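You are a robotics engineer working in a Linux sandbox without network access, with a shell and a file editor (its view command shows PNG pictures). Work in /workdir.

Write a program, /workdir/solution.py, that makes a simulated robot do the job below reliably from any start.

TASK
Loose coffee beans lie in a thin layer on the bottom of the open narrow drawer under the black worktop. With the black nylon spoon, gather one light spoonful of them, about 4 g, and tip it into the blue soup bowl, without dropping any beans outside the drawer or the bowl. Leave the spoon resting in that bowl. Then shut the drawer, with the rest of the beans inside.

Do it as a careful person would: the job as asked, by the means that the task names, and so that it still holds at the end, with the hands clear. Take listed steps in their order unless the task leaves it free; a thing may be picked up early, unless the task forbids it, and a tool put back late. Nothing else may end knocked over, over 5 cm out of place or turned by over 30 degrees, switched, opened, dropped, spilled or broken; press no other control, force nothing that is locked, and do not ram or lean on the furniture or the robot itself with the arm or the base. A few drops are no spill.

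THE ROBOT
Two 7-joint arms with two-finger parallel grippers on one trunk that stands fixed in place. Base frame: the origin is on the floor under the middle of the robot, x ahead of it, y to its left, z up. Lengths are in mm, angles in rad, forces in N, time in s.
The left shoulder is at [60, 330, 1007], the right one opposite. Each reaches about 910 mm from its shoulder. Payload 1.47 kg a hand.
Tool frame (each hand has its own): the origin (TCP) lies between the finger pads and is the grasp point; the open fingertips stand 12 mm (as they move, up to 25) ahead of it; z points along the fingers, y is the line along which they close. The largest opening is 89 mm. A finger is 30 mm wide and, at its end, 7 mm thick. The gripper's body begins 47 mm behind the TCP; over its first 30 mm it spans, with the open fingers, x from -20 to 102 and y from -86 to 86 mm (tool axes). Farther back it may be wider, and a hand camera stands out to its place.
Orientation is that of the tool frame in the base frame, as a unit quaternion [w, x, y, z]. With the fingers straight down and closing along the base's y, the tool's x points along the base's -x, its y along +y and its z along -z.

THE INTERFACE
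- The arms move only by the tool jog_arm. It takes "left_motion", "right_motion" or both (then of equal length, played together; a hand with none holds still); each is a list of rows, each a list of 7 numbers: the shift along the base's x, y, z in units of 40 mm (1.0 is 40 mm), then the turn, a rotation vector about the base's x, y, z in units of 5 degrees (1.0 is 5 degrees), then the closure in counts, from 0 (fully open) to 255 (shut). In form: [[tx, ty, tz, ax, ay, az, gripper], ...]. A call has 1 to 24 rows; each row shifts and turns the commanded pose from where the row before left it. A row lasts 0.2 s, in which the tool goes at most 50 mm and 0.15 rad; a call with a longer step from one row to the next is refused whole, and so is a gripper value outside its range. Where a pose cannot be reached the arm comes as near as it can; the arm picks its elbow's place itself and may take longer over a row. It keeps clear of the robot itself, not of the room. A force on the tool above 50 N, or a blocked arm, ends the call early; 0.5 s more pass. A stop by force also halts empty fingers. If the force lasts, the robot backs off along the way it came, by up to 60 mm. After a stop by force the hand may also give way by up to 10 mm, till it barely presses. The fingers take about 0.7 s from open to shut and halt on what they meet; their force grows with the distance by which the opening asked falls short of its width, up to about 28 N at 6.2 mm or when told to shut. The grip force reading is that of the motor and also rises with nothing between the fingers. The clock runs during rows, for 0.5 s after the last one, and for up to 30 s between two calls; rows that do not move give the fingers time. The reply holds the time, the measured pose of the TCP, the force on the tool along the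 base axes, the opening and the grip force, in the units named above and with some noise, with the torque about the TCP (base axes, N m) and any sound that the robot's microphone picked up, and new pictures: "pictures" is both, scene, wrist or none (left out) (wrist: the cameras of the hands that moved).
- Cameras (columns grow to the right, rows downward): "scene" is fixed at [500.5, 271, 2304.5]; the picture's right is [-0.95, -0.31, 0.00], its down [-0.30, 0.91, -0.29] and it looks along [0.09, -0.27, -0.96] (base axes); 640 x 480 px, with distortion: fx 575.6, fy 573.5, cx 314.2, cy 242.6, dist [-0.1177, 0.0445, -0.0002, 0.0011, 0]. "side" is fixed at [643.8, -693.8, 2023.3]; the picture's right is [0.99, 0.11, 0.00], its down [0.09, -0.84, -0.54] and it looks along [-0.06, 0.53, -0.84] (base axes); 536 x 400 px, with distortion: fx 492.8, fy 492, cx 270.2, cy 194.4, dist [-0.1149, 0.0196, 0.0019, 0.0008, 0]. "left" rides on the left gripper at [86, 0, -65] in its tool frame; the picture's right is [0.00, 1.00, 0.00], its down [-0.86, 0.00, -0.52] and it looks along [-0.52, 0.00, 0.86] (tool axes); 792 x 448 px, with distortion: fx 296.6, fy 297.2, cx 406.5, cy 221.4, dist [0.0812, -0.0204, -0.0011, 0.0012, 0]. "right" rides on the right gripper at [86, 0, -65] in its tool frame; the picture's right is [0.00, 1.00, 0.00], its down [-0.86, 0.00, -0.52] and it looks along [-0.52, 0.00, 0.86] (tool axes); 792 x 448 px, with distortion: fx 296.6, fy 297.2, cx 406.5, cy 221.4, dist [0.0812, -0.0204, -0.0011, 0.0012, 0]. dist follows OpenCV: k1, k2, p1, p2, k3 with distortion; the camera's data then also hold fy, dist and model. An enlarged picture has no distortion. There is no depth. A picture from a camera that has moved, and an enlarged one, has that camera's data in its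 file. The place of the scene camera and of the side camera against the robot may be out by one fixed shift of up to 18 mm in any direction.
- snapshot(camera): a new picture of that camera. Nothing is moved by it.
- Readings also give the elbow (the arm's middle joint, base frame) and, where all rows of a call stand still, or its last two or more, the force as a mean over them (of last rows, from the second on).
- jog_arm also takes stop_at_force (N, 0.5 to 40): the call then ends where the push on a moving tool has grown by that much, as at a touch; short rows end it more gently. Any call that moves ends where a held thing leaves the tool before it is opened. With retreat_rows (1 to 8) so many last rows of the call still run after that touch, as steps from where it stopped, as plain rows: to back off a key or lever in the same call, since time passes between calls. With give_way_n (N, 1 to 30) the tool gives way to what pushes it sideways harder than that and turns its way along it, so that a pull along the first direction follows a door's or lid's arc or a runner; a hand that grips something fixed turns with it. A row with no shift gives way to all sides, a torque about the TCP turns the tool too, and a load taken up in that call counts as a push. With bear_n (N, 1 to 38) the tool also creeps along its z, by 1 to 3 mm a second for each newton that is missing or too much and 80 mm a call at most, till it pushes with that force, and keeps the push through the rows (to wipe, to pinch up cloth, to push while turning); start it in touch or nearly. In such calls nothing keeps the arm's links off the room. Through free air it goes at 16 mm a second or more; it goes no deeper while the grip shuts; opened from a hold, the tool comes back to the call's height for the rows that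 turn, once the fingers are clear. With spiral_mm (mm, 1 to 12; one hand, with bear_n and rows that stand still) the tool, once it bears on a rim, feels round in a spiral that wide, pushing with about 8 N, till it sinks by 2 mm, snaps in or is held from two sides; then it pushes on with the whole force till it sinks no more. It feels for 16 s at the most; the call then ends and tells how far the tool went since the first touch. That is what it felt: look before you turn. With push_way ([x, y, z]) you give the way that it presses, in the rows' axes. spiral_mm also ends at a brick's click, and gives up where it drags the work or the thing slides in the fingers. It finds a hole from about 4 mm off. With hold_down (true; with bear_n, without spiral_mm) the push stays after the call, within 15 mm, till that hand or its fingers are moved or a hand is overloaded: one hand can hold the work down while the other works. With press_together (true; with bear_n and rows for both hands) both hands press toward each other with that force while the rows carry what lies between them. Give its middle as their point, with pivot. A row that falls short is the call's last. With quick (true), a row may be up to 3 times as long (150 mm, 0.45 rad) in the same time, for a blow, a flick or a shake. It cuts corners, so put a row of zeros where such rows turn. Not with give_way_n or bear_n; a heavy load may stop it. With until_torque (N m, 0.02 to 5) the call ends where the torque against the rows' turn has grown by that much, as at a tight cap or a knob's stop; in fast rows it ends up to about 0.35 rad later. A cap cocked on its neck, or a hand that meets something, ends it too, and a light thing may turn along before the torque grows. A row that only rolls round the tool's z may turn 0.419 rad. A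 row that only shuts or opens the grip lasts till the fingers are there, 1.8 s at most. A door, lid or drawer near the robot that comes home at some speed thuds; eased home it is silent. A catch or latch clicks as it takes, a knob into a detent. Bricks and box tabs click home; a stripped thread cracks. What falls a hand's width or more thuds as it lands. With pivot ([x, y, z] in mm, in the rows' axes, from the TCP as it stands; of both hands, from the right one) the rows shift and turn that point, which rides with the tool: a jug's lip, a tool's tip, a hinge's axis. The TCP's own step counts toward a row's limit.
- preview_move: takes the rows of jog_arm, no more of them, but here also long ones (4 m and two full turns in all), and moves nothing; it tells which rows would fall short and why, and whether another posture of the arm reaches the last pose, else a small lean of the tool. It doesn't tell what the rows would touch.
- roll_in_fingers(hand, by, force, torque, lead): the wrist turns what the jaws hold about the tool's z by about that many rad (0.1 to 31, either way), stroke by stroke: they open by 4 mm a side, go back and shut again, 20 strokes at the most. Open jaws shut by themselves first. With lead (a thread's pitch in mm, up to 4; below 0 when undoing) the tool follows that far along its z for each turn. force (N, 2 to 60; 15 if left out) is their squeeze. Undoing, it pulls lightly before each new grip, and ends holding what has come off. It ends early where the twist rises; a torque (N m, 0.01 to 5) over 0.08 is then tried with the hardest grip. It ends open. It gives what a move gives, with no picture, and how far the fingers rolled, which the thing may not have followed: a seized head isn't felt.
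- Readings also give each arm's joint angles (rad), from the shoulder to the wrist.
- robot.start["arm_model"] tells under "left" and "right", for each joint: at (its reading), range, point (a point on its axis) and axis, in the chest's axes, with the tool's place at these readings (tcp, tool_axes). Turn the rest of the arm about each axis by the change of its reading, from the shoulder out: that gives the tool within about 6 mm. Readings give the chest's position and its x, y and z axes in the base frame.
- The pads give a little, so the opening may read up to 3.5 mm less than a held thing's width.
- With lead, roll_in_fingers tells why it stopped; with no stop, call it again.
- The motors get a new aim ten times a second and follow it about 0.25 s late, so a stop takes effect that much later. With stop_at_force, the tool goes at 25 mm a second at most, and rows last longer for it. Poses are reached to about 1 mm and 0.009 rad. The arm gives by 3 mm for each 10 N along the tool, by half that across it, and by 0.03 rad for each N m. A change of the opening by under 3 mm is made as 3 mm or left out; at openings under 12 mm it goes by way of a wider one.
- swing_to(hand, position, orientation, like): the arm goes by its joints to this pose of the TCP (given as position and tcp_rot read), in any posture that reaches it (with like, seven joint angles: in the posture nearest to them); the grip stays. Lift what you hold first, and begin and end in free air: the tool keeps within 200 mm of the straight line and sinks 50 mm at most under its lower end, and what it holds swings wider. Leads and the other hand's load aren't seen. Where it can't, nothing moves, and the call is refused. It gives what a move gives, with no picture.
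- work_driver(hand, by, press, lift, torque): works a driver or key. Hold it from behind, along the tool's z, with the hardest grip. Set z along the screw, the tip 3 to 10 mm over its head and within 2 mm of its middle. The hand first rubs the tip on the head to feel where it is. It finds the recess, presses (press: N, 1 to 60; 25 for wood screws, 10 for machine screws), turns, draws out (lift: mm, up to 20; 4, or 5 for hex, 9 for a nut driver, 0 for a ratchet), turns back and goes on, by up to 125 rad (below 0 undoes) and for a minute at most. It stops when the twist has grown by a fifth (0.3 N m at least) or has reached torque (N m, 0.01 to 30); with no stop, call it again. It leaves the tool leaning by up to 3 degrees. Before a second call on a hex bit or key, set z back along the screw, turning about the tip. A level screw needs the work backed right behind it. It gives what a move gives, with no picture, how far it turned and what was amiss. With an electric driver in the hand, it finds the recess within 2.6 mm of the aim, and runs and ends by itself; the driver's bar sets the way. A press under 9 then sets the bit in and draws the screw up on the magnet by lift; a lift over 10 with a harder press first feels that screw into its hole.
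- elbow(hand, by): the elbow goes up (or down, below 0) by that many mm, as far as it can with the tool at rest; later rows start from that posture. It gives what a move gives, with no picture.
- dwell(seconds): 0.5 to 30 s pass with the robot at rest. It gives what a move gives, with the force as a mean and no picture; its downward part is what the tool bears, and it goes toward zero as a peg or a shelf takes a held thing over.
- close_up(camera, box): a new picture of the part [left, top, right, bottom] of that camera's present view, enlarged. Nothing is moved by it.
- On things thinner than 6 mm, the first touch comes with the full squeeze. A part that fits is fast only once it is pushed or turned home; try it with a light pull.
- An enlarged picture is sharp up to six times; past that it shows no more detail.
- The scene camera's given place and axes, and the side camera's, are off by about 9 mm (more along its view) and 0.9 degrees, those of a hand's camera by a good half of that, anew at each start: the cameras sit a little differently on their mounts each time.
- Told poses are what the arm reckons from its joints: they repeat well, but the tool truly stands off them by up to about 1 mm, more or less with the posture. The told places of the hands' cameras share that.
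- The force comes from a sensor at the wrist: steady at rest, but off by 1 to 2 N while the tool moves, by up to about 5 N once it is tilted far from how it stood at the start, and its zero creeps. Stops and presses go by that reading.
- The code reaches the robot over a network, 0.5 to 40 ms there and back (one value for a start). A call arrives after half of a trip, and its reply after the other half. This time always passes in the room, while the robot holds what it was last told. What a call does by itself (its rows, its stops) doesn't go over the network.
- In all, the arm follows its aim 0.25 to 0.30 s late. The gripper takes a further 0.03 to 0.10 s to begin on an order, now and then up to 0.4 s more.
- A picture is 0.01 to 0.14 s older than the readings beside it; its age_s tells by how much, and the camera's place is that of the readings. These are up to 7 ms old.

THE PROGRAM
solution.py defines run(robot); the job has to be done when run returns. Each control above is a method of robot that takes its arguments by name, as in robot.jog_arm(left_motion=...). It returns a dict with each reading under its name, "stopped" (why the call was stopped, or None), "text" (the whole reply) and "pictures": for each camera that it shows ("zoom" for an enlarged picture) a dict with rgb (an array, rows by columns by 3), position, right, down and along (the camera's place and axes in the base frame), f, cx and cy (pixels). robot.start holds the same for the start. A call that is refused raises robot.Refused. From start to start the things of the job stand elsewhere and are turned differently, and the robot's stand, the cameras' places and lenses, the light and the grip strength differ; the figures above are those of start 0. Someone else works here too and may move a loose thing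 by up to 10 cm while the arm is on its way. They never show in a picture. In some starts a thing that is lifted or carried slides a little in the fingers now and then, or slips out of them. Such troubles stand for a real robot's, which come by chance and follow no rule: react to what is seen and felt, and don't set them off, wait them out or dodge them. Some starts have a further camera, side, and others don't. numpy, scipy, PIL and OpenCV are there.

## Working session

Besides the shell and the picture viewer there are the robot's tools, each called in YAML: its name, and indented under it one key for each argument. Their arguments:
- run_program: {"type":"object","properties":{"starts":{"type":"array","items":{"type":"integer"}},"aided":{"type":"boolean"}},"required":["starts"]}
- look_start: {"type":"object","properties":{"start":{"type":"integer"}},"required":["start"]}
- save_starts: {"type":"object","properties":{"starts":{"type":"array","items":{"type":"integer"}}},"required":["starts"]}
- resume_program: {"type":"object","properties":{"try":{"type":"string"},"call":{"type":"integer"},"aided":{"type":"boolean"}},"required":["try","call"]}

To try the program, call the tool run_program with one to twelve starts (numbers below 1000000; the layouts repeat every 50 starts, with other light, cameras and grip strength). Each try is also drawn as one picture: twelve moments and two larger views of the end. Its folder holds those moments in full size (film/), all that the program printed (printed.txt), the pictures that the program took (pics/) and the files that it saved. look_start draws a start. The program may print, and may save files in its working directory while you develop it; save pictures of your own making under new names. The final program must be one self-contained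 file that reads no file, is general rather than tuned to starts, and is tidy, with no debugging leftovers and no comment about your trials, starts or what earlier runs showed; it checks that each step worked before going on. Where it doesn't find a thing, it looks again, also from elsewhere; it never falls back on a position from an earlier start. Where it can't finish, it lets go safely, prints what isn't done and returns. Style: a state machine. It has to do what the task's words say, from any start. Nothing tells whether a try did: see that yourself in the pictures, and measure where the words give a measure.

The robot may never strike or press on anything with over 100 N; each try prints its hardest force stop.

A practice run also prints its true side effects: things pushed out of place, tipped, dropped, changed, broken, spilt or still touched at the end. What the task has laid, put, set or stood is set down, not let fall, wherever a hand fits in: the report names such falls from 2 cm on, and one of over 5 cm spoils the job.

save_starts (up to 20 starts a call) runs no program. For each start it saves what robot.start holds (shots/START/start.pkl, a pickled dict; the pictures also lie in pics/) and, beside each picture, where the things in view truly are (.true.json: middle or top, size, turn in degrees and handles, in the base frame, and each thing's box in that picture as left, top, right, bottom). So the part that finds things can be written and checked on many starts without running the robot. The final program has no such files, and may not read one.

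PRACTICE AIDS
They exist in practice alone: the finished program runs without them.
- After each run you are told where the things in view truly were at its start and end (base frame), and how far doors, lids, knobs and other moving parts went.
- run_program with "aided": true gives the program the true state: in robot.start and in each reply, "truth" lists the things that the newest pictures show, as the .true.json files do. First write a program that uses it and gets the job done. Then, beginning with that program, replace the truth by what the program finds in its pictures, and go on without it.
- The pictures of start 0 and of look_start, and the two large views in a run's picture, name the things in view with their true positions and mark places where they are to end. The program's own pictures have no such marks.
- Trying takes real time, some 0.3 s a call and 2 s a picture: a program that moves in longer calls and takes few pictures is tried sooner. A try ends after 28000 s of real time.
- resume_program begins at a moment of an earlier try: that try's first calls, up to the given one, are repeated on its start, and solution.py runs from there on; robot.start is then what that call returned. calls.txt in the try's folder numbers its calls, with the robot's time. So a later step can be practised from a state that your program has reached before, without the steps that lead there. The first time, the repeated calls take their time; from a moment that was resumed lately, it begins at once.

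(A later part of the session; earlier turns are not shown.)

```bash
cd /workdir && cat src/e_things.py src/f_arm.py
```

```text
def find_bowl(view, kitchen):
    """The middle of the bowl's rim, or None."""
    cell = 4.0
    points = kitchen(grid(np.arange(-100, 500, cell), np.arange(-260, 600, cell), [BOWL_RIM_Z]))
    red, green, blue = np.moveaxis(cv2.GaussianBlur(view.rgb, (0, 0), 1.0) + 10, 2, 0)
    blueness = np.clip(np.log(blue / red), 0, 0.45) * np.clip((green / red - 1.0) / 0.08, 0, 1)
    blueness = (blueness * np.clip((blue - red) / 20, 0, 1)).astype(np.float32)
    values, seen = view.sample(blueness, points)
    radius = np.linalg.norm(grid(np.arange(-27, 28), np.arange(-27, 28), [0]), axis=2) * cell - BOWL_RADIUS
    inner, outer = (radius > -26) & (radius < -4), (radius > 6) & (radius < 26)
    score, _ = best_match(values * seen, lambda yaw: inner / inner.sum() - 0.7 * outer / outer.sum(), [0])
    if score.max() < 0.08:
        return None
    middle = points[peak(score)]
    angles = np.radians(np.arange(0, 360, 4))
    outward = np.column_stack([np.cos(angles), np.sin(angles), 0 * angles])
    for reach in (16.0, 8.0):
        offsets = -find_edges(view, blueness, middle + BOWL_RADIUS * outward, -outward, reach, 0.02)
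        lower_wall_shows = outward @ (view.camera.p - middle) > BOWL_RADIUS + 0.45 * (view.camera.p[2] - BOWL_RIM_Z)
        found = np.isfinite(offsets) & ~lower_wall_shows
        if found.sum() < 40:
            return None
        fit = least_squares(lambda v: outward[found, :2] @ v[:2] + v[2] - offsets[found], np.zeros(3), loss="cauchy")
        middle = middle + [fit.x[0], fit.x[1], 0]
    return middle if (np.abs(fit.fun) < 2.0).sum() >= 36 and abs(fit.x[2]) < 6 else None


def spoon_outline(spacing):
    """Points on the outline of the dish and of the handle, each with their normals."""
    angles = np.linspace(-2.9, 2.9, int(185 / spacing))
    a, b = DISH_LENGTH / 2, DISH_WIDTH / 2
    dish = np.column_stack([a * np.cos(angles) - a, b * np.sin(angles), 0 * angles])
    dish_normals = unit(np.column_stack([b * np.cos(angles), a * np.sin(angles), 0 * angles]))
    xs = -np.arange(DISH_LENGTH + 4, SPOON_LENGTH - 1, spacing)
    sides = [np.column_stack([xs, side * handle_width(-xs) / 2, 0 * xs]) for side in (1, -1)]
    end = grid([-SPOON_LENGTH], np.arange(-6, 6.1, spacing / 2), [0])
    handle_normals = np.repeat([Y, -Y, -X], [len(xs), len(xs), len(end)], axis=0)
    return (dish, dish_normals), (np.vstack(sides + [end]), handle_normals)


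def handle_width(from_tip):
    return np.interp(from_tip, [DISH_LENGTH, SPOON_LENGTH], [8.0, 16.5])


def edge_field(light, seen):
    """Edges as two channels that hold twice their angle, each of strength 1 at most."""
    gx, gy = np.gradient(light)
    strength = gx * gx + gy * gy
    scale = seen / (strength + max(np.median(strength[seen]), 1e-6))
    return np.dstack([(gx * gx - gy * gy) * scale, 2 * gx * gy * scale]).astype(np.float32)


def doubled(normals):
    return np.stack([normals[..., 0] ** 2 - normals[..., 1] ** 2, 2 * normals[..., 0] * normals[..., 1]], -1)


def spot_spoon(view, kitchen, height, area):
    """The likeliest poses of a spoon that lies flat at this height, with its middle in the area."""
    cell, margin = 2.0, 54
    (near, far), (right, left) = np.array(area) + [-cell * margin, cell * margin]
    points = grid(np.arange(near, far, cell), np.arange(right, left, cell), [height])
    light, seen = view.sample(cv2.GaussianBlur(view.brightness(), (0, 0), 0.8), kitchen(points))
    if not seen.any():
        return []
    features = np.dstack([edge_field(light, seen), busyness(view, kitchen(points))])
    outline = spoon_outline(cell)

    def template(yaw):
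        kernel = np.zeros((2 * margin + 1, 2 * margin + 1, 3))
        place = Pose.at([0, 0, 0], yaw) @ Pose(X * SPOON_LENGTH / 2)
        for part, normals in outline:
            i, j = np.rint(place(part) / cell).astype(int).T[:2] + margin
            np.add.at(kernel[..., :2], (i, j), doubled(normals @ place.r.T) / (2 * len(part)))
        i, j = np.rint(place(grid(np.arange(-194, -8, cell), [0], [0])) / cell).astype(int).T[:2] + margin
        kernel[i, j, 2] = -0.5 / len(i)
        return kernel

    score, yaws = (m[margin:-margin, margin:-margin] for m in best_match(features, template, range(0, 360, 3)))
    poses = []
    for _ in range(3):
        i, j = peak(score)
        poses.append(kitchen @ Pose.at(points[i + margin, j + margin], yaws[i, j]) @ Pose(X * SPOON_LENGTH / 2))
        score[max(i - 10, 0):i + 11, max(j - 10, 0):j + 11] = -9
    return poses


def busyness(view, points):
    """From 0 where the picture is as grey and dim as the spoon to 1 where it is coloured or white."""
    rgb, seen = view.sample(cv2.GaussianBlur(view.rgb, (0, 0), 1.0), points)
    tint = np.log(rgb + 12)
    tint -= np.median(tint[seen], 0)
    return (np.clip((np.ptp(tint, axis=2) - 0.15) / 0.2, 0, 1) * seen).astype(np.float32)


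def fit_spoon(view, rough, moves, steps=(1.0, 0.25)):
    """Refines the spoon's pose along three moves, each a function from an amount to a pose.

    Also gives how well the worse of its dish and handle shows, from 0 to 1."""
    outline = spoon_outline(2.5)
    distance = np.linalg.norm(rough(-X * DISH_LENGTH) - view.camera.p)
    around = view.sample(view.free, rough(grid(np.arange(-220, 21, 4), np.arange(-44, 45, 4), [0])))[1]
    if around.mean() < 0.3:
        return rough, 0.0
    near = np.zeros(view.free.shape, np.uint8)
    corners = view.pixels(rough(grid([-250, 50], [-70, 70], [0]).reshape(-1, 3)))
    cv2.fillConvexPoly(near, cv2.convexHull(corners.astype(np.int32)), 1)
    best = rough
    for step in steps:
        blur = max(0.8, max(0.5, 0.7 * step) * view.focal[0] / distance)
        light = cv2.GaussianBlur(view.brightness(), (0, 0), blur)
        edges = np.dstack([edge_field(light, view.free * near > 0), view.free])
        options = [[move(step * k) for k in range(-5, 6)] for move in moves]
        trials = [best @ a @ b @ c for a, b, c in itertools.product(*options)]
        places = np.array([trial.p for trial in trials])[:, None]
        spins = np.array([trial.r.T for trial in trials])
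        scores = []
        for part, normals in outline:
            where = view.pixels(part @ spins + places)
            along = unit(view.pixels((part + np.cross(Z, normals)) @ spins + places) - where)
            values = cv2.remap(edges, where.astype(np.float32), None, cv2.INTER_LINEAR)
            agreement = (values[..., :2] * doubled(along * [1, -1])).sum((1, 2))
            scores.append(agreement / np.maximum(values[..., 2].sum(1), 0.7 * len(part)))
        choice = np.sum(scores, 0).argmax()
        best = trials[choice]
    return best, float(np.min(scores, 0)[choice])


def turned_about(point, axis, degrees):
    return Pose(point) @ Pose(r=turn(axis, degrees)) @ Pose(-point)


LYING_MOVES = (lambda k: Pose(1.5 * k * X), lambda k: Pose(1.5 * k * Y),
               lambda k: turned_about(-X * SPOON_LENGTH / 2, Z, 0.8 * k))
HELD_MOVES = (lambda k: Pose(1.5 * k * X), lambda k: turned_about(-X * PEN_FROM_TIP, Y, 0.8 * k),
              lambda k: turned_about(-X * PEN_FROM_TIP, Z, 0.5 * k))


def find_spoon(view, kitchen, height, area):
    """The best pose of a lying spoon in this view and its score."""
    fits = [fit_spoon(view, rough, LYING_MOVES) for rough in spot_spoon(view, kitchen, height, area)]
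    return max(fits, key=lambda fit: fit[1], default=(None, 0.0))


class Kinematics:
    """One arm's joints, for many postures at a time."""

    RELAXED = np.array([0.0, 0.3, 0.0, 1.3, 0.0, 0.8, 0.0])
    STRETCHED_ELBOW = 0.65
    STIFFNESS = np.array([0.02, 0.06, 0.2, 0.0, 0.1, 0.02, 0.02])

    def __init__(self, start, side):
        model = start["arm_model"][side]
        chest = Pose(start["chest position"], np.transpose(start["chest axes"]))
        self.zero = np.array(model["at"])
        self.low, self.high = np.transpose(model["range"]) + [[0.2], [-0.2]]
        self.points = chest(model["point"])
        self.axes = unit(model["axis"]) @ chest.r.T
        self.tool = chest @ Pose(model["tcp"], Rotation.from_matrix(np.transpose(model["tool_axes"])).as_matrix())
        self.shoulder = self.points[0]

    def forward(self, joints):
        """The tool's places and axes, and each joint's point and axis."""
        spin, shift = np.tile(np.eye(3), (len(joints), 1, 1)), np.zeros((len(joints), 3))
        points, axes = [], []
        for point, axis, angles in zip(self.points, self.axes, (joints - self.zero).T):
            points.append(spin @ point + shift)
            axes.append(spin @ axis)
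            spin = spin @ Rotation.from_rotvec(angles[:, None] * axis).as_matrix()
            shift = points[-1] - spin @ point
        return spin @ self.tool.p + shift, spin @ self.tool.r, np.stack(points, 1), np.stack(axes, 1)

    def poses(self, joints):
        return [Pose(p, r) for p, r in zip(*self.forward(joints)[:2])]

    def solve(self, poses, seed=None, rounds=45):
        """Joint angles for each pose, and which poses are reached with some room to spare."""
        places, spins = np.array([pose.p for pose in poses]), np.array([pose.r for pose in poses])
        if seed is None:
            wrists = places - 270 * spins[:, :, 2] - self.shoulder
            seed = np.tile(self.RELAXED, (len(poses), 1))
            seed[:, 0] = np.arctan2(wrists[:, 1], wrists[:, 0]) * self.axes[0, 2]
        joints = np.broadcast_to(seed, (len(poses), 7))
        for left in range(rounds, -1, -1):
            place, spin, points, axes = self.forward(joints)
            error = np.hstack([(places - place) / 300, Rotation.from_matrix(spins @ spin.swapaxes(1, 2)).as_rotvec()])
            size = np.linalg.norm(error, axis=1)
            columns = np.concatenate([np.cross(axes, place[:, None] - points) / 300, axes], 2)
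            damping = (1e-4 + 0.02 * np.minimum(size, 1))[:, None, None] * np.eye(6)
            inverse = columns @ np.linalg.inv(columns.swapaxes(1, 2) @ columns + damping)
            relax = (self.RELAXED - joints) * self.STIFFNESS * (left > 8)
            step = relax + np.einsum("nij,nj->ni", inverse, error - np.einsum("nij,ni->nj", columns, relax))
            step /= np.maximum(2 * np.abs(step).max(1, keepdims=True), 1)
            joints = np.clip(joints + step, self.low, self.high)
        return joints, (size < 0.003) & (joints[:, 3] > self.STRETCHED_ELBOW)


class Hand:
    """Moves one hand and keeps track of the pose that it was last told."""

    ROW_SECONDS = 0.2
    MOST_ROWS = 24

    def __init__(self, robot, side):
        self.robot, self.side = robot, side
        self.reading = robot.start
        self.aim = self.pose
        self.closure = 0
        self.mount = Pose()

    def read(self, name):
        return np.array(self.reading[f"{self.side}_{name}"], float)

    @property
    def pose(self):
        return Pose(self.read("position"), Rotation.from_quat(np.roll(self.read("tcp_rot"), -1)).as_matrix())

    @property
    def opening(self):
        return float(self.read("opening"))

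    def rows(self, poses):
        steps = [a.step_to(b) for a, b in zip([self.aim] + poses, poses)]
        return [[*(shift / 40).tolist(), *(np.degrees(spin) / 5).tolist(), self.closure] for shift, spin in steps]

    def can_follow(self, poses):
        reply = self.robot.preview_move(**{f"{self.side}_motion": self.rows(poses)})
        return "would fall short" not in reply["text"]

    def follow(self, poses, **options):
        """Plays one row for each pose. Returns why it was stopped, or None."""
        for first in range(0, len(poses), self.MOST_ROWS):
            part = poses[first:first + self.MOST_ROWS]
            self.reading = self.robot.jog_arm(**{f"{self.side}_motion": self.rows(part)}, **options)
            shift, spin = self.pose.step_to(part[-1])
            short = np.linalg.norm(shift) > 8 or np.linalg.norm(spin) > 0.06
            if self.reading["stopped"] or short:
                self.aim = self.pose
                return self.reading["stopped"] or "the arm fell short"
            self.aim = part[-1]
        return None

    def move(self, goal, speed=130.0, spin=26.0, about=Pose()):
        """Eases to the goal; the origin of `about`, a frame on the tool, goes in a straight line."""
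        start, goal, back = self.aim @ about, goal @ about, about.inverse()
        angle = np.linalg.norm(start.step_to(goal)[1])
        length = np.linalg.norm(goal.p - start.p) + angle * np.linalg.norm(about.p)
        rows = max(length / speed, np.degrees(angle) / spin) / self.ROW_SECONDS + 1
        legs = int(np.ceil(rows / self.MOST_ROWS))
        shares = np.linspace(0, 1, int(np.ceil(rows / legs)) + 1)[1:]
        for leg in range(legs):
            stopped = self.follow([start.towards(goal, (leg + u * u * (3 - 2 * u)) / legs) @ back for u in shares])
            if stopped:
                return stopped
        return None

    def feel(self, way, force, step=5.0):
        """Goes slowly along this vector. Returns whether something stopped it with this force."""
        shares = np.linspace(0, 1, int(np.ceil(np.linalg.norm(way) / step)) + 1)[1:]
        return self.follow([self.aim.shifted(share * way) for share in shares], stop_at_force=force) is not None

    def swing(self, goal, joints):
        self.reading = self.robot.swing_to(hand=self.side, position=goal.p.tolist(), like=joints.tolist(),
                                           orientation=np.roll(Rotation.from_matrix(goal.r).as_quat(), 1).tolist())
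        self.aim = self.pose if self.reading["stopped"] else goal
        return self.reading["stopped"]

    def order_opening(self, opening):
        """The fingers go to this opening during the next move."""
        self.closure = int(round(255 * (1 - opening / FULL_OPENING)))

    def set_opening(self, opening):
        self.order_opening(opening)
        self.follow([self.aim])

    def shut_gently(self):
        closures = [*range(self.closure, 255, 18)[1:], 255, 255]
        self.reading = self.robot.jog_arm(**{f"{self.side}_motion": [[0] * 6 + [closure] for closure in closures]})
        self.closure = 255

    def wait(self, seconds=0.5):
        self.reading = self.robot.dwell(seconds=seconds)

    def look(self, box=None):
        """A view from the hand's camera, enlarged to the box if one is given."""
        if box is None:
            picture = self.robot.snapshot(camera=self.side)["pictures"][self.side]
        else:
            picture = self.robot.close_up(camera=self.side, box=[int(edge) for edge in box])["pictures"]["zoom"]
        view = View(picture, self.pose, self.opening)
        view.camera = view.camera @ self.mount
        return view
```

```bash
cd /workdir && cat src/g_room.py; cat dev/tail.py dev/x1.py dev/build.py
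```

```text
def hand_spheres(opening):
    """Spheres [x, y, z, radius] round the gripper, its camera and the wrist, in the tool's frame."""
    half = opening / 2
    fingers = [[x, side * y, z, radius] for side in (1, -1) for x, y, z, radius in
               ((-7, half + 4, 15, 11), (7, half + 4, 15, 11), (0, half + 12, -12, 18), (0, half + 20, -42, 22),
                (0, 25, -92, 45))]
    return np.array(fingers + [[86, 0, -72, 34], [55, 0, -112, 28], [0, 0, -145, 52], [0, 0, -205, 58],
                               [0, 0, -290, 105]], float)


SPOON_SPHERES = np.array([[-25, 0, -4, 25], [-50, 0, -4, 25]] + [[-x, 0, -4, 9] for x in range(85, 200, 18)], float)


class Room:
    """Where the kitchen, the drawer and the bowl are, and what must be kept clear of."""

    # The tall things at the back and the stove, in the kitchen's frame. Each stands round a line:
    # x and y of its one end, x and y of its other end, its radius and its top.
    KEEP_OUT = np.array([[368, -111, 368, 80, 48, 1180],
                         [470, 60, 560, -80, 80, 1320],
                         [388, 256, 640, 90, 42, 1010],
                         [520, 640, 520, 900, 100, 975],
                         [100, -380, 600, -380, 205, 1000]], float)

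    def __init__(self, kitchen, drawer_x):
        self.kitchen = kitchen
        self.drawer_x = drawer_x
        self.bowl = None

    def clearance(self, poses, spheres):
        """For each pose, the least gap between its spheres and what stands on the worktop."""
        things = self.KEEP_OUT
        if self.bowl is not None:
            x, y, z = self.kitchen.inverse()(self.bowl)
            things = np.vstack([things, [x, y, x, y, BOWL_RADIUS, z]])
        points = self.kitchen.inverse()(np.array([pose(spheres[:, :3]) for pose in poses]))[:, :, None]
        ways, offsets = things[:, 2:4] - things[:, :2], points[..., :2] - things[:, :2]
        shares = np.clip((offsets * ways).sum(-1) / np.maximum((ways * ways).sum(1), 1), 0, 1)
        beside = np.linalg.norm(offsets - shares[..., None] * ways, axis=-1) - things[:, 4]
        above = points[..., 2] - things[:, 5]
        gaps = np.where((beside > 0) & (above > 0), np.hypot(beside, above), np.maximum(beside, above))
        return (gaps - spheres[:, 3:]).min((1, 2))


def pinch(from_tip, lean, twist=0.0):
    """The tool in the frame of a lying spoon, with shut fingertips just clear of the worktop.

    The fingers point towards the dish by `lean` from upright, turned by `twist` about the vertical."""
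    axes = turn(Y, -lean) @ np.diag([1.0, -1.0, -1.0])
    lowest_corner = [-np.interp(lean, [0, 15, 30, 45], [15, 12, 4, 0]), 0, FINGERTIP_GAP - SPOON_HEIGHT]
    return Pose.at([-from_tip, 0, 0], twist) @ Pose(lowest_corner - axes @ FINGER_CORNER, axes)


def backed(tool, by):
    return tool.shifted(-by * tool.r[:, 2])


def fingertip_shortening(opening):
    return max(opening - 14.0, 0.0) ** 2 / 430.0


class Grip:
    """A way to take the lying spoon. With a skew, the shutting fingers turn the spoon into line."""

    def __init__(self, from_tip, lean, reverse=0.0, skew=0.0):
        self.from_tip, self.lean, self.reverse, self.skew = from_tip, lean, reverse, skew
        self.before = pinch(from_tip, lean, reverse + skew)
        self.held = pinch(from_tip, lean, reverse)
        self.opening = max(38.0, 28.0 / np.cos(np.radians(skew)) + 0.33 * abs(skew))
        self.cost = 12 * abs(skew) + 4 * lean + abs(from_tip - 125)


PEN_GRIP = Grip(PEN_FROM_TIP, 50.0)
SHIFT_GRIPS = sorted((Grip(*values) for values in itertools.product(
    (105, 125, 150, 175), (0, 15, 25, 35, 45, 55), (0, 180), range(-60, 61, 12))
    if (values[0] > 110 and values[1] > 30) or not values[3]), key=lambda grip: grip.cost)


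class Planner:
    """Chooses grips and ways that the arm reaches and that keep clear of things."""

    LIFT = 10.0
    NEAR = 45.0
    NOT_READY = 2000.0      # the cost of a place from which the spoon has to be moved once more

    def __init__(self, arm, room):
        self.arm, self.room = arm, room

    def usable(self, tools, opening, gap=8.0):
        return self.arm.solve(tools)[1] & (self.room.clearance(tools, hand_spheres(opening)) > gap)

    def outward(self, point):
        return unit((point - self.arm.shoulder) * [1, 1, 0])

    def approach(self, tool):
        """The pose in free air from which the hand comes down to this one."""
        return backed(tool, 90.0).shifted(55 * Z - 60 * self.outward(tool.p))

    def can_come(self, tools, opening):
        return (self.usable(tools, opening) & self.usable([backed(tool, self.NEAR) for tool in tools], opening)
                & self.usable([self.approach(tool) for tool in tools], FULL_OPENING, 25.0))

    def on_worktop(self, spoons, margin):
        return np.array([self.room.kitchen.inverse()(spoon([[-20, 0, 0], [-160, 0, 0]]))[:, 0].min() > margin
                         for spoon in spoons])

    def can_use(self, spoons, spare=0.0):
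        """For each spoon, whether it can be taken like a pen and lifted straight up."""
        tools = [(spoon @ PEN_GRIP.held).shifted(spare * self.outward(spoon.p)) for spoon in spoons]
        return (self.can_come(tools, PEN_GRIP.opening + spare)
                & self.usable([tool.shifted(90 * Z) for tool in tools], 20.0, 10.0 + spare)
                & (self.room.clearance(spoons, SPOON_SPHERES) > 5.0 + spare))

    def resting_places(self):
        """Poses for the spoon on the free worktop, each with a cost that is low where the pen grip works."""
        places = grid((50, 70, 100, 150, 200), range(200, 700, 70), range(-180, 180, 15)).reshape(-1, 3)
        middles = np.array([self.room.kitchen @ Pose.at([x, y, WORKTOP_Z + SPOON_HEIGHT], yaw) for x, y, yaw in places])
        spoons = np.array([middle @ Pose(X * SPOON_LENGTH / 2) for middle in middles])
        free = (self.room.clearance(spoons, SPOON_SPHERES) > 35) & self.on_worktop(spoons, 25.0)
        middles, spoons = middles[free], spoons[free]
        askew = np.array([abs(wrap(middle.yaw - heading(self.outward(middle.p)))) for middle in middles])
        far = np.array([np.linalg.norm(middle.p - self.arm.shoulder) for middle in middles])
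        ready = self.can_use(spoons)
        cramped = 300 * ~self.can_use(spoons, 20.0) + 200 * ~self.on_worktop(spoons, 50.0)
        return spoons, askew + np.where(ready, cramped, self.NOT_READY + 6 * askew + 4 * (far - far.min()))

    def carries(self, spoon, grip, places):
        """The best low ways to carry the spoon to a better place, each as its cost and tool poses."""
        spoons, costs = places
        middle = Pose(-X * SPOON_LENGTH / 2)
        start = spoon @ middle
        goals = [goal @ middle for goal in spoons]
        lengths = np.array([np.linalg.norm(goal.p - start.p) + abs(wrap(goal.yaw - start.yaw)) for goal in goals])
        fine = self.usable([goal @ grip.held for goal in spoons], 40.0, 20.0) & (lengths + abs(grip.skew) > 15)
        costs = costs + 0.7 * lengths
        chosen = [k for k in np.argsort(costs) if fine[k]][:40]
        if not chosen:
            return []
        joints = self.arm.solve([spoon @ grip.held])[0]
        least = min(self.room.clearance([spoon], SPOON_SPHERES)[0] - 1, 12.0)
        fine, ways = True, []
        for share in np.linspace(0, 1, 11):
            carried = [start.towards(goals[k], share).shifted(self.LIFT * Z) @ middle.inverse() for k in chosen]
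            ways.append([pose @ grip.held for pose in carried])
            joints, reached = self.arm.solve(ways[-1], joints, 14)
            fine = (fine & reached & (self.room.clearance(ways[-1], hand_spheres(20.0)) > 8)
                    & (self.room.clearance(carried, SPOON_SPHERES) > least))
        return [(costs[k], list(way)) for k, way, good in zip(chosen, zip(*ways), fine) if good]

    def best_shift(self, spoon, places, tried):
        """The grip that best brings the spoon to where the pen grip works, or None."""
        grips = [grip for grip in SHIFT_GRIPS if grip not in tried]
        turned = [spoon @ grip.before @ grip.held.inverse() for grip in grips]
        free = (self.room.clearance(turned, SPOON_SPHERES) > 4) & self.on_worktop(turned, 20.0)
        fine = self.can_come([spoon @ grip.before for grip in grips], 50.0) & (free | [not g.skew for g in grips])
        best, best_cost, judged = None, np.inf, set()
        for grip, held_spoon in itertools.compress(zip(grips, turned), fine):
            kind = grip.from_tip, grip.lean, grip.reverse
            if grip.cost + 150 > best_cost:
                break
            if kind not in judged and self.can_come([spoon @ grip.before], grip.opening)[0]:
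                judged.add(kind)
                ways = self.carries(held_spoon, grip, places)
                if ways and ways[0][0] + grip.cost < best_cost:
                    best, best_cost = grip, ways[0][0] + grip.cost
        return best




# ================= development only =================
import pickle, time, traceback
np.set_printoptions(precision=1, suppress=True, linewidth=170)
LOG = []
DEV = dict(n=0, job=None, tag='')
def log(*a):
    LOG.append(' '.join(str(x) for x in a)); open('log.txt', 'a').write(LOG[-1] + '\n')
def _layout(start):
    key = np.array(start['left_position'])
    return int(np.argmin([np.linalg.norm(key - k) for k in LAYOUT_KEYS]))
def _wrap(cls, name, after):
    f = getattr(cls, name) if cls else globals()[name]
    def g(*a, **k):
        r = f(*a, **k); after(r, *a, **k); return r
    g.__name__ = name
    if cls: setattr(cls, name, g)
    else: globals()[name] = g
def _save(view, hand, box=None):
    DEV['n'] += 1; j = DEV['job']; name = '%02d_%s' % (DEV['n'], DEV['tag'])
    pp = lambda p: None if p is None else (p.p, p.r)
    cv2.imwrite(name + '.png', view.rgb[..., ::-1].astype(np.uint8))
    pickle.dump(dict(camera=pp(view.camera), focal=view.focal, middle=view.middle, dist=view.dist, tool=pp(view.tool), opening=hand.opening,
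                     held=pp(j.held), spoon=pp(j.spoon), kitchen=pp(j.room and j.room.kitchen), bowl=j.room and j.room.bowl, truth=DEV.get('truth')), open(name + '.pkl', 'wb'))
    sp = [t for t in DEV.get('truth') or [] if 'spoon' in t['name']]
    log('  pic', name, *[(t['centre'], t['yaw'] + 90, t['tilt'], t['foot_top_z']) for t in sp])
def _state(name):
    f = getattr(Job, name)
    def g(self, *a):
        DEV['tag'] = name; log('STATE', name, 't=%.0f' % self.hand.reading['t'], 'wall=%.0f' % (time.time() - DEV['t0'])); return f(self, *a)
    g.__name__ = name; setattr(Job, name, g)
def _followed(r, hand, poses, **k):
    t = hand.reading.get('text', '')
    extra = [l for l in t.split('\n') if 'sound' in l or 'heard' in l]
    if r or extra: log('  follow:', r, extra, 'err', hand.pose.p - poses[-1].p, 'F', hand.read('contact_force'), 'open', hand.opening)
def _dish(view, job, *a, **k):
    e = PEN_GRIP.held @ job.held.inverse()
    log('  in hand: slide %.1f tip z %.1f y %.1f' % (e.p[0], e.p[2], e.p[1]), 'open', job.hand.opening)
_wrap(Hand, 'look', _save)
_wrap(Hand, 'follow', _followed)
_wrap(Hand, 'can_follow', lambda r, *a: r or log('  preview short'))
_wrap(Hand, 'shut_gently', lambda r, h: log('  shut', h.opening, h.read('contact_force'), 'corner z %.1f' % h.pose(FINGER_CORNER)[2]))
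_wrap(Job, 'look_at_dish', _dish)
_wrap(Planner, 'best_shift', lambda g, *a: log('  shift', g and (g.from_tip, g.lean, g.reverse, g.skew)))
_wrap(None, 'fit_spoon', lambda r, v, rough, moves, *a, **k: log('  fit %.2f' % r[1], r[0].p, '%.1f' % r[0].yaw) if r[1] > 0.45 or moves is not LYING_MOVES or DEV['tag'] != 'find_spoon' else None)
_wrap(None, 'find_bowl', lambda r, *a: log('  bowl', r))
_wrap(None, 'calibrate', lambda r, *a: log('  mount', r.p, np.degrees(Rotation.from_matrix(r.r).as_rotvec()).round(2).tolist()))
#EXPERIMENT
for _n in STATES:
    if hasattr(Job, _n): _state(_n)
class Spy:
    def __init__(s, r): s.r = r
    def __getattr__(s, n):
        f = getattr(s.r, n)
        if n not in ('snapshot', 'close_up'): return f
        def g(**k):
            rep = f(**k); DEV['truth'] = rep.get('truth'); return rep
        return g
def run(robot):
    robot = Spy(robot)
    DEV['t0'] = time.time(); DEV['job'] = job = Job(robot); DEV['layout'] = _layout(robot.start)
    try: job.run()
    except Exception: print(traceback.format_exc()[-400:])
    print(' '.join(l.split()[1] for l in LOG if l.startswith('STATE'))[40:], 't=%.0f wall=%.0f' % (job.hand.reading['t'], time.time() - DEV['t0']))
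def _scoop(self):
    stroke, pitch = {0:(40,28),4:(30,28),6:(50,28),12:(30,20),13:(40,20),19:(50,20)}.get(DEV['layout'],(40,28))
    self.scoop_once(0.0, stroke, pitch, -140.)
    self.look_at_dish()
    self.carry(self.in_kitchen(-50, 0, 900), 45, 10); self.look_at_dish()
    self.carry(self.in_kitchen(-40, 0, 1040), 45, 10); self.look_at_dish()
    return self.go_to_bowl
Job.scoop=_scoop
import sys,glob,pickle
src=''.join(open(f).read() for f in sorted(glob.glob('/workdir/src/[a-z]_*.py')))
if len(sys.argv)>1:
    keys=[pickle.load(open(f'/workdir/shots/{i}/start.pkl','rb'))['left_position'] for i in range(20)]
    tail=open('/workdir/dev/tail.py').read()
    exp=open(sys.argv[1]).read() if sys.argv[1]!='-' else ''
    src+=f'\nLAYOUT_KEYS={keys}\nSTATES="park find_drawer survey find_bowl find_spoon look_again shift_spoon take_spoon go_to_drawer scoop judge_load trim pour_back go_to_bowl tip lay_spoon check_spoon shut_drawer check_drawer finish recover regrip give_up fetch_from_drawer fetch_from_bowl".split()\n'+tail.replace('#EXPERIMENT',exp)
open('/workdir/solution.py','w').write(src); compile(src,'s','exec'); print(len(src.splitlines()),'lines')
```

```bash
cd /workdir && cat src/j_job.py
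```

```text
class Job:
    """The state machine. Each state is a method that returns the next state, or None at the end."""

    MOST_VISITS = 14
    WORKTOP_AREA = ((0, 520), (-140, 800))
    CARRY_Z = WORKTOP_Z + 95.0

    def __init__(self, robot):
        self.robot = robot
        self.hand = Hand(robot, "left")
        self.arm = Kinematics(robot.start, "left")
        self.room = self.planner = None
        self.drawer_view = None
        self.views = []         # the newest views of the worktop
        self.spoon = None       # its pose where it was last seen lying
        self.held = None        # the tool's pose in the frame of the spoon, while that is held
        self.tried = []         # grips that did not work

    def run(self):
        state, visits = self.park, Counter()
        while state is not None:
            visits[state.__name__] += 1
            try:
                if visits[state.__name__] > self.MOST_VISITS:
                    raise Trouble(f"no success after many tries to {state.__name__.replace('_', ' ')}")
                state = state()
            except SpoonLost:
                state = self.recover
            except (Trouble, self.robot.Refused) as reason:
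                state = self.give_up(reason)

    # ---- moving and looking

    def go(self, goal, **options):
        stopped = self.hand.move(goal, **options)
        if stopped:
            raise Trouble(stopped)

    def travel(self, goal):
        """Swings the empty hand to a pose in free air, by way of a high one if things are in between."""
        def clear(a, b):
            poses = self.arm.poses(np.linspace(a, b, 20))
            gaps = self.room.clearance(poses, hand_spheres(FULL_OPENING))
            heights = [pose.p[2] for pose in poses]
            return gaps.min() >= min(gaps[0], gaps[-1], 45) - 5 and min(heights) >= min(heights[0], heights[-1]) - 15

        joints, reached = self.arm.solve([goal])
        if not reached[0]:
            raise Trouble("a pose is out of reach")
        if not clear(self.hand.read("joint angles"), joints[0]):
            outward = self.planner.outward((goal.p + self.hand.aim.p) / 2)
            high = Pose.at(self.arm.shoulder + 500 * outward + 220 * Z, heading(outward)) @ pinch(0, 30)
            self.swing(high, self.arm.solve([high])[0][0])
        self.swing(goal, joints[0])

    def swing(self, goal, joints):
        """A long swing is made in parts, so that it keeps to the way that was checked."""
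        start = self.hand.read("joint angles")
        postures = np.linspace(start, joints, int(np.abs(joints - start).max() / 1.3) + 2)[1:]
        for pose, posture in zip(self.arm.poses(postures)[:-1] + [goal], postures):
            stopped = self.hand.swing(pose, posture)
            if stopped:
                raise Trouble(stopped)

    def look_at(self, target, height=320.0, twist=0.0):
        """A view of the target from as nearly above it as the arm can get."""
        outward = self.planner.outward(target)
        distance = (target - self.arm.shoulder) @ outward
        tools = []
        for most in range(730, 440, -40):
            camera = target - max(distance - most, 0) * outward + height * Z
            along = unit(target - camera)
            right = unit(np.cross(along, turn(Z, twist) @ outward))
            axes = np.column_stack([right, np.cross(along, right), along]) @ CAMERA_AXES
            tools.append(Pose(camera - axes @ CAMERA_PLACE, axes))
        fine = self.planner.usable(tools, FULL_OPENING, 40.0)
        if not fine.any():
            raise Trouble("no place to look from")
        self.travel(tools[fine.argmax()])
        self.hand.wait()
        return self.hand.look()

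    def fixed_views(self):
        return [View(self.robot.snapshot(camera=name)["pictures"][name])
                for name in ("scene", "side") if name in self.robot.start["pictures"]]

    def worktop(self, x, y):
        return self.room.kitchen([x, y, WORKTOP_Z])

    def bowl_moved(self, view):
        """Updates the bowl's place if the view shows it, and tells whether it has changed."""
        before, bowl = self.room.bowl, find_bowl(view, self.room.kitchen)
        if bowl is not None:
            self.room.bowl = bowl
        return bowl is not None and (before is None or np.linalg.norm(bowl - before) > 8)

    # ---- finding things

    def park(self):
        """Takes the right hand out of the way."""
        other = Hand(self.robot, "right")
        shoulder = Kinematics(self.robot.start, "right").shoulder
        stopped = other.move(Pose(shoulder + [220, -210, 260], turn(Z, -60) @ other.aim.r), speed=160)
        if stopped and other.pose.p[1] > shoulder[1]:
            raise Trouble(stopped)
        return self.find_drawer

    def find_drawer(self):
        def guesses():
            yield from sorted((spot_drawer(view) for view in self.fixed_views()), key=lambda guess: -guess[1])
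            for y in (-100, 150):
                yield spot_drawer(self.look_at(np.array([430.0, y, DRAWER_WALL_Z]), 520.0, 50.0))

        for rough, score in guesses():
            self.room = Room(rough @ Pose(USUAL_OPENING * X), -USUAL_OPENING)
            self.planner = Planner(self.arm, self.room)
            if score < 0.55:
                continue
            target = rough([150, 0, DRAWER_WALL_Z])
            self.drawer_view = self.look_at(target, 350.0, wrap(rough.yaw - heading(self.planner.outward(target))))
            drawer = measure_drawer(self.drawer_view, spot_drawer(self.drawer_view)[0] @ Pose(15 * X))
            if drawer is not None:
                self.room.kitchen = drawer @ Pose(USUAL_OPENING * X)
                return self.survey
        raise Trouble("the open drawer was not found")

    def survey(self):
        """Looks over the worktop, which also shows how the camera sits on the hand."""
        self.views = [self.look_at(self.worktop(x, y), height, twist) for x, y, height, twist in
                      ((130, 80, 320, -20), (110, 320, 280, 45), (210, 400, 340, 0))]
        self.hand.mount = calibrate(self.views, self.room.kitchen)
        for view in self.views + [self.drawer_view]:
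            view.camera = view.camera @ self.hand.mount
        drawer = measure_drawer(self.drawer_view, self.room.kitchen @ Pose(self.room.drawer_x * X))
        kitchen = drawer and (measure_worktop(self.views, drawer)
                              or measure_worktop([self.look_at(self.worktop(20, 400))], drawer))
        if kitchen is None:
            raise Trouble("the drawer and the worktop's edge could not be measured")
        self.room.kitchen, self.room.drawer_x = kitchen, kitchen.inverse()(drawer.p)[0]
        return self.find_bowl

    def find_bowl(self):
        def views():
            yield from self.views
            for view in self.fixed_views():
                guess = find_bowl(view, self.room.kitchen)
                if guess is not None:
                    yield self.look_at(guess, 280.0)
            for y in (0, 200, 400):
                yield self.look_at(self.worktop(130, y))

        if any(self.bowl_moved(view) for view in views()):
            return self.find_spoon
        raise Trouble("the blue bowl was not found")

    def find_spoon(self):
        def search(view):
            return find_spoon(view, self.room.kitchen, WORKTOP_Z + SPOON_HEIGHT, self.WORKTOP_AREA)

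        def guesses():
            yield from sorted((search(view) for view in self.views), key=lambda guess: -guess[1])[:1]
            yield from ((spoon, min(score, 0.5)) for spoon, score in map(search, self.fixed_views()))
            for x, y in ((210, 400), (60, 250), (60, 600), (330, 450), (180, 720), (200, 0)):
                yield search(self.look_at(self.worktop(x, y)))

        for spoon, score in guesses():
            for twist in (0, 40):
                if 0.3 < score < 0.62:
                    spoon, score = search(self.look_at(spoon(-X * SPOON_LENGTH / 2), 290.0, twist))
            if score >= 0.62:
                self.spoon, self.views = spoon, []
                return self.take_spoon if self.planner.can_use([spoon])[0] else self.shift_spoon
        raise Trouble("the spoon was not found on the worktop")

    def look_again(self):
        """Takes a new view of where the spoon should lie."""
        self.hand.set_opening(FULL_OPENING)
        self.views = [self.look_at(self.spoon(-X * SPOON_LENGTH / 2), 300.0)]
        self.bowl_moved(self.views[0])
        return self.find_spoon

    # ---- picking up the spoon

    def pick(self, grip):
        """Comes down on the handle, checking on the way that nothing has moved, and shuts."""
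        hand = self.hand
        self.travel(self.planner.approach(self.spoon @ grip.before))
        for near in (False, True):
            view = hand.look()
            spoon, score = fit_spoon(view, self.spoon, LYING_MOVES)
            if self.bowl_moved(view) or score < 0.4:
                return self.back_off(grip) if near else False
            self.spoon = spoon
            tool = spoon @ grip.before
            hand.order_opening(grip.opening)
            self.go(tool.shifted(7 * Z) if near else backed(tool, Planner.NEAR), speed=50 if near else 110)

        shortening = -fingertip_shortening(grip.opening) * tool.r[2, 2]
        touch_z = tool.p[2] - FINGERTIP_GAP - shortening
        for _ in range(2):
            if hand.aim.p[2] > touch_z + 2.5:
                hand.feel((touch_z - 3.5 - hand.aim.p[2]) * Z, 3.5, 1.0)
        if hand.aim.p[2] < touch_z + 3.5:
            hand.follow([hand.aim.shifted((max(touch_z - 1.5 - hand.aim.p[2], 0) + shortening + FINGERTIP_GAP) * Z)])
            hand.shut_gently()
            if abs(hand.opening - handle_width(grip.from_tip)) < 5:
                self.held = grip.held
                self.spoon = hand.aim @ grip.held.inverse()
                return True
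        self.tried.append(grip)
        return self.back_off(grip)

    def back_off(self, grip):
        self.held = None
        self.hand.set_opening(grip.opening)
        approach = self.planner.approach(self.spoon @ grip.before)
        self.hand.move(backed(self.hand.aim, 20.0).shifted(12 * Z), speed=60)
        self.hand.move(Pose(approach.p, self.hand.aim.r))
        return False

    def carry(self, spoon, speed=110.0, spin=24.0):
        """Moves the held spoon to this pose."""
        self.check_hold(self.hand.move(spoon @ self.held, speed, spin, about=self.held.inverse()))

    def check_hold(self, stopped=None):
        if self.hand.opening < 4:
            raise SpoonLost()
        if stopped:
            raise Trouble(stopped)

    @property
    def carried(self):
        return self.hand.aim @ self.held.inverse()

    def shift_spoon(self):
        """Lays the spoon where it can be taken like a pen."""
        places = self.planner.resting_places()
        grip = self.planner.best_shift(self.spoon, places, self.tried)
        if grip is None:
            raise Trouble("the spoon lies out of reach")
        if self.pick(grip):
            self.carry(self.spoon.shifted(Planner.LIFT * Z), speed=25)
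            ways = (way for _, way in self.planner.carries(self.spoon, grip, places))
            way = next(filter(self.hand.can_follow, ways), None)
            if way is None:
                self.tried.append(grip)
            else:
                self.check_hold(self.hand.move(way[-1], about=grip.held.inverse() @ Pose(-X * SPOON_LENGTH / 2)))
            self.carry(self.carried.shifted((0.5 - Planner.LIFT) * Z), speed=15)
            self.spoon = self.carried
            self.back_off(Grip(grip.from_tip, grip.lean, grip.reverse))
        return self.look_again

    def take_spoon(self):
        if not self.pick(PEN_GRIP):
            return self.look_again
        self.carry(self.spoon.shifted(Planner.LIFT * Z), speed=25)
        self.look_at_dish()
        self.carry(self.carried.shifted((self.CARRY_Z - self.carried.p[2]) * Z), speed=70)
        return self.go_to_drawer

    def look_at_dish(self):
        """An enlarged view of the held spoon's dish; it also shows how the spoon now sits in the fingers."""
        picture = self.robot.start["pictures"]["left"]
        half = 0.62 * picture["f"]
        view = self.hand.look([picture["cx"] - half, 0, picture["cx"] + half, picture["cy"] + 0.1 * picture["f"]])
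        self.check_hold()
        spoon, score = fit_spoon(view, view.tool @ self.held.inverse(), HELD_MOVES)
        if score < 0.5:
            spoon, score = fit_spoon(view, view.tool @ self.held.inverse(), HELD_MOVES, (3.0, 1.0, 0.25))
        if score > 0.3:
            self.held = spoon.inverse() @ view.tool
        return view

    # ---- the beans

    def in_kitchen(self, x, y, z, pitch=0.0, roll=0.0):
        return self.room.kitchen @ Pose.at([x, y, z], 0, pitch, roll)

    def go_to_drawer(self):
        """Takes the spoon along the worktop and then out over the drawer."""
        corner = self.room.kitchen([50, 70, self.CARRY_Z])
        self.carry(Pose.at(corner, heading(self.planner.outward(corner))) @ Pose(X * SPOON_LENGTH / 2))
        self.carry(self.in_kitchen(-70, 0, self.CARRY_Z))
        self.carry(self.in_kitchen(-120, 0, 850, 10))
        return self.scoop

    def scoop_once(self, lane, stroke, pitch, start=-150.0):
        self.carry(self.in_kitchen(start - 10, lane, DRAWER_FLOOR_Z + 30, pitch))
        self.look_at_dish()
        end = start + 30 + stroke
        keys = np.array([[start - 10, 30, pitch], [start, 15, pitch], [start + 30, -1, pitch], [end, -1, pitch],
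                         [end + 16, 3, 14], [end + 20, 30, 8], [end + 20, 70, 0]])
        rows = np.cumsum([0, 3, 6, stroke / 6, 8, 7, 6])
        steps = np.linspace(0, rows[-1], int(rows[-1]) + 1)[1:]
        path = np.transpose([np.interp(steps, rows, column) for column in keys.T])
        tools = [self.in_kitchen(x, lane, DRAWER_FLOOR_Z + z, tilt) @ self.held for x, z, tilt in path]
        split = int(rows[3])
        self.check_hold(self.hand.follow(tools[:split]))
        self.check_hold(self.hand.follow(tools[split:]))

    def scoop(self):
        self.scoop_once(0.0, 40.0, 28.0)
        return self.go_to_bowl

    def at_bowl(self, beyond, z, pitch=0.0, roll=0.0):
        """The spoon pointing away from the shoulder, its tip so far beyond the bowl's middle."""
        outward = self.planner.outward(self.room.bowl)
        return Pose.at(self.room.bowl * [1, 1, 0] + beyond * outward + z * Z, heading(outward), pitch, roll)

    def go_to_bowl(self):
        self.carry(self.in_kitchen(-60, 0, self.CARRY_Z), 45, 10)
        self.bowl_moved(self.hand.look())
        for _ in range(3):
            self.carry(self.at_bowl(5, self.CARRY_Z - 10), 45, 10)
            if not self.bowl_moved(self.hand.look()):
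                return self.tip
        raise Trouble("the bowl does not stay in place")

    def tip(self):
        self.look_at_dish()
        lowered = self.at_bowl(5, BOWL_RIM_Z - 6, 16)
        self.carry(lowered, 35, 10)
        for roll in (65, -65):
            tipped = self.at_bowl(5, BOWL_RIM_Z - 6, 16, roll)
            if self.hand.can_follow([lowered.towards(tipped, share) @ self.held for share in np.linspace(0.2, 1, 5)]):
                break
        self.carry(tipped, 70, 22)
        self.look_at_dish()
        self.carry(lowered)
        return self.lay_spoon

    def lay_spoon(self):
        self.look_at_dish()
        rim = self.at_bowl(2 - BOWL_RADIUS, BOWL_RIM_Z + 9)
        for pitch in (22, 19, 16, 13):
            laid = rim @ Pose(r=turn(Y, pitch)) @ Pose(130 * X)
            if self.hand.can_follow([laid.shifted(12 * Z) @ self.held, laid @ self.held]):
                break
        self.carry(laid.shifted(12 * Z), 50)
        self.carry(laid, 12)
        self.spoon, self.held = laid, None
        self.hand.set_opening(38.0)
        self.go(backed(self.hand.aim, 40.0).shifted(-10 * rim.r[:, 0]), speed=50)
        self.go(self.hand.aim.shifted(50 * Z - 70 * rim.r[:, 0]))
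        view = self.hand.look()
        print("laid", fit_spoon(view, laid, HELD_MOVES, (3.0, 1.0, 0.25))[1])
        return self.shut_drawer

    # ---- the drawer

    def pushing(self, x, azimuth):
        """The tool with its shut fingertips at this x, beside the knob; it levels out towards the worktop."""
        lean = np.interp(x, [-300, -60], [30, 72])
        axes = turn(Z, azimuth) @ pinch(0, lean).r
        tips = grid([-15, 15], [-7, 7], [25]).reshape(-1, 3) @ axes.T
        return self.room.kitchen @ Pose([x, 65, 815] - tips[tips[:, 0].argmax()], axes)

    def shut_drawer(self):
        hand, azimuth = self.hand, -22.0
        face = self.room.drawer_x - PANEL_DEPTH
        before = self.pushing(face - 25, azimuth)
        self.travel(before.shifted(260 * Z))
        hand.order_opening(0.0)
        self.go(before)
        xs = np.arange(face - 20, PANEL_SHUT_X - 10, 4.5)
        print("push", hand.follow([self.pushing(x, azimuth) for x in xs], stop_at_force=38), hand.read("contact_force"))
        inward = self.room.kitchen.r[:, 0]
        for force in (8, 12):
            print("home", hand.feel(22 * inward, force, 1.2), (hand.pose.p - self.pushing(PANEL_SHUT_X, azimuth).p) @ inward, hand.read("contact_force"))
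        self.go(hand.aim.shifted(-120 * inward))
        return None

    def recover(self):
        print("LOST", self.room.kitchen.inverse()(self.carried.p), self.hand.reading["stopped"])
        self.hand.look()
        self.spoon, self.held = self.carried, None
        self.spoon = Pose.at(self.spoon.p * [1, 1, 0] + (WORKTOP_Z + SPOON_HEIGHT) * Z, self.spoon.yaw)
        self.hand.move(self.hand.aim.shifted(max(1080 - self.hand.aim.p[2], 0) * Z - 60 * self.planner.outward(self.hand.aim.p)))
        return self.look_again

    def give_up(self, reason):
        print("Not done:", reason)
        return None


def run(robot):
    Job(robot).run()
```

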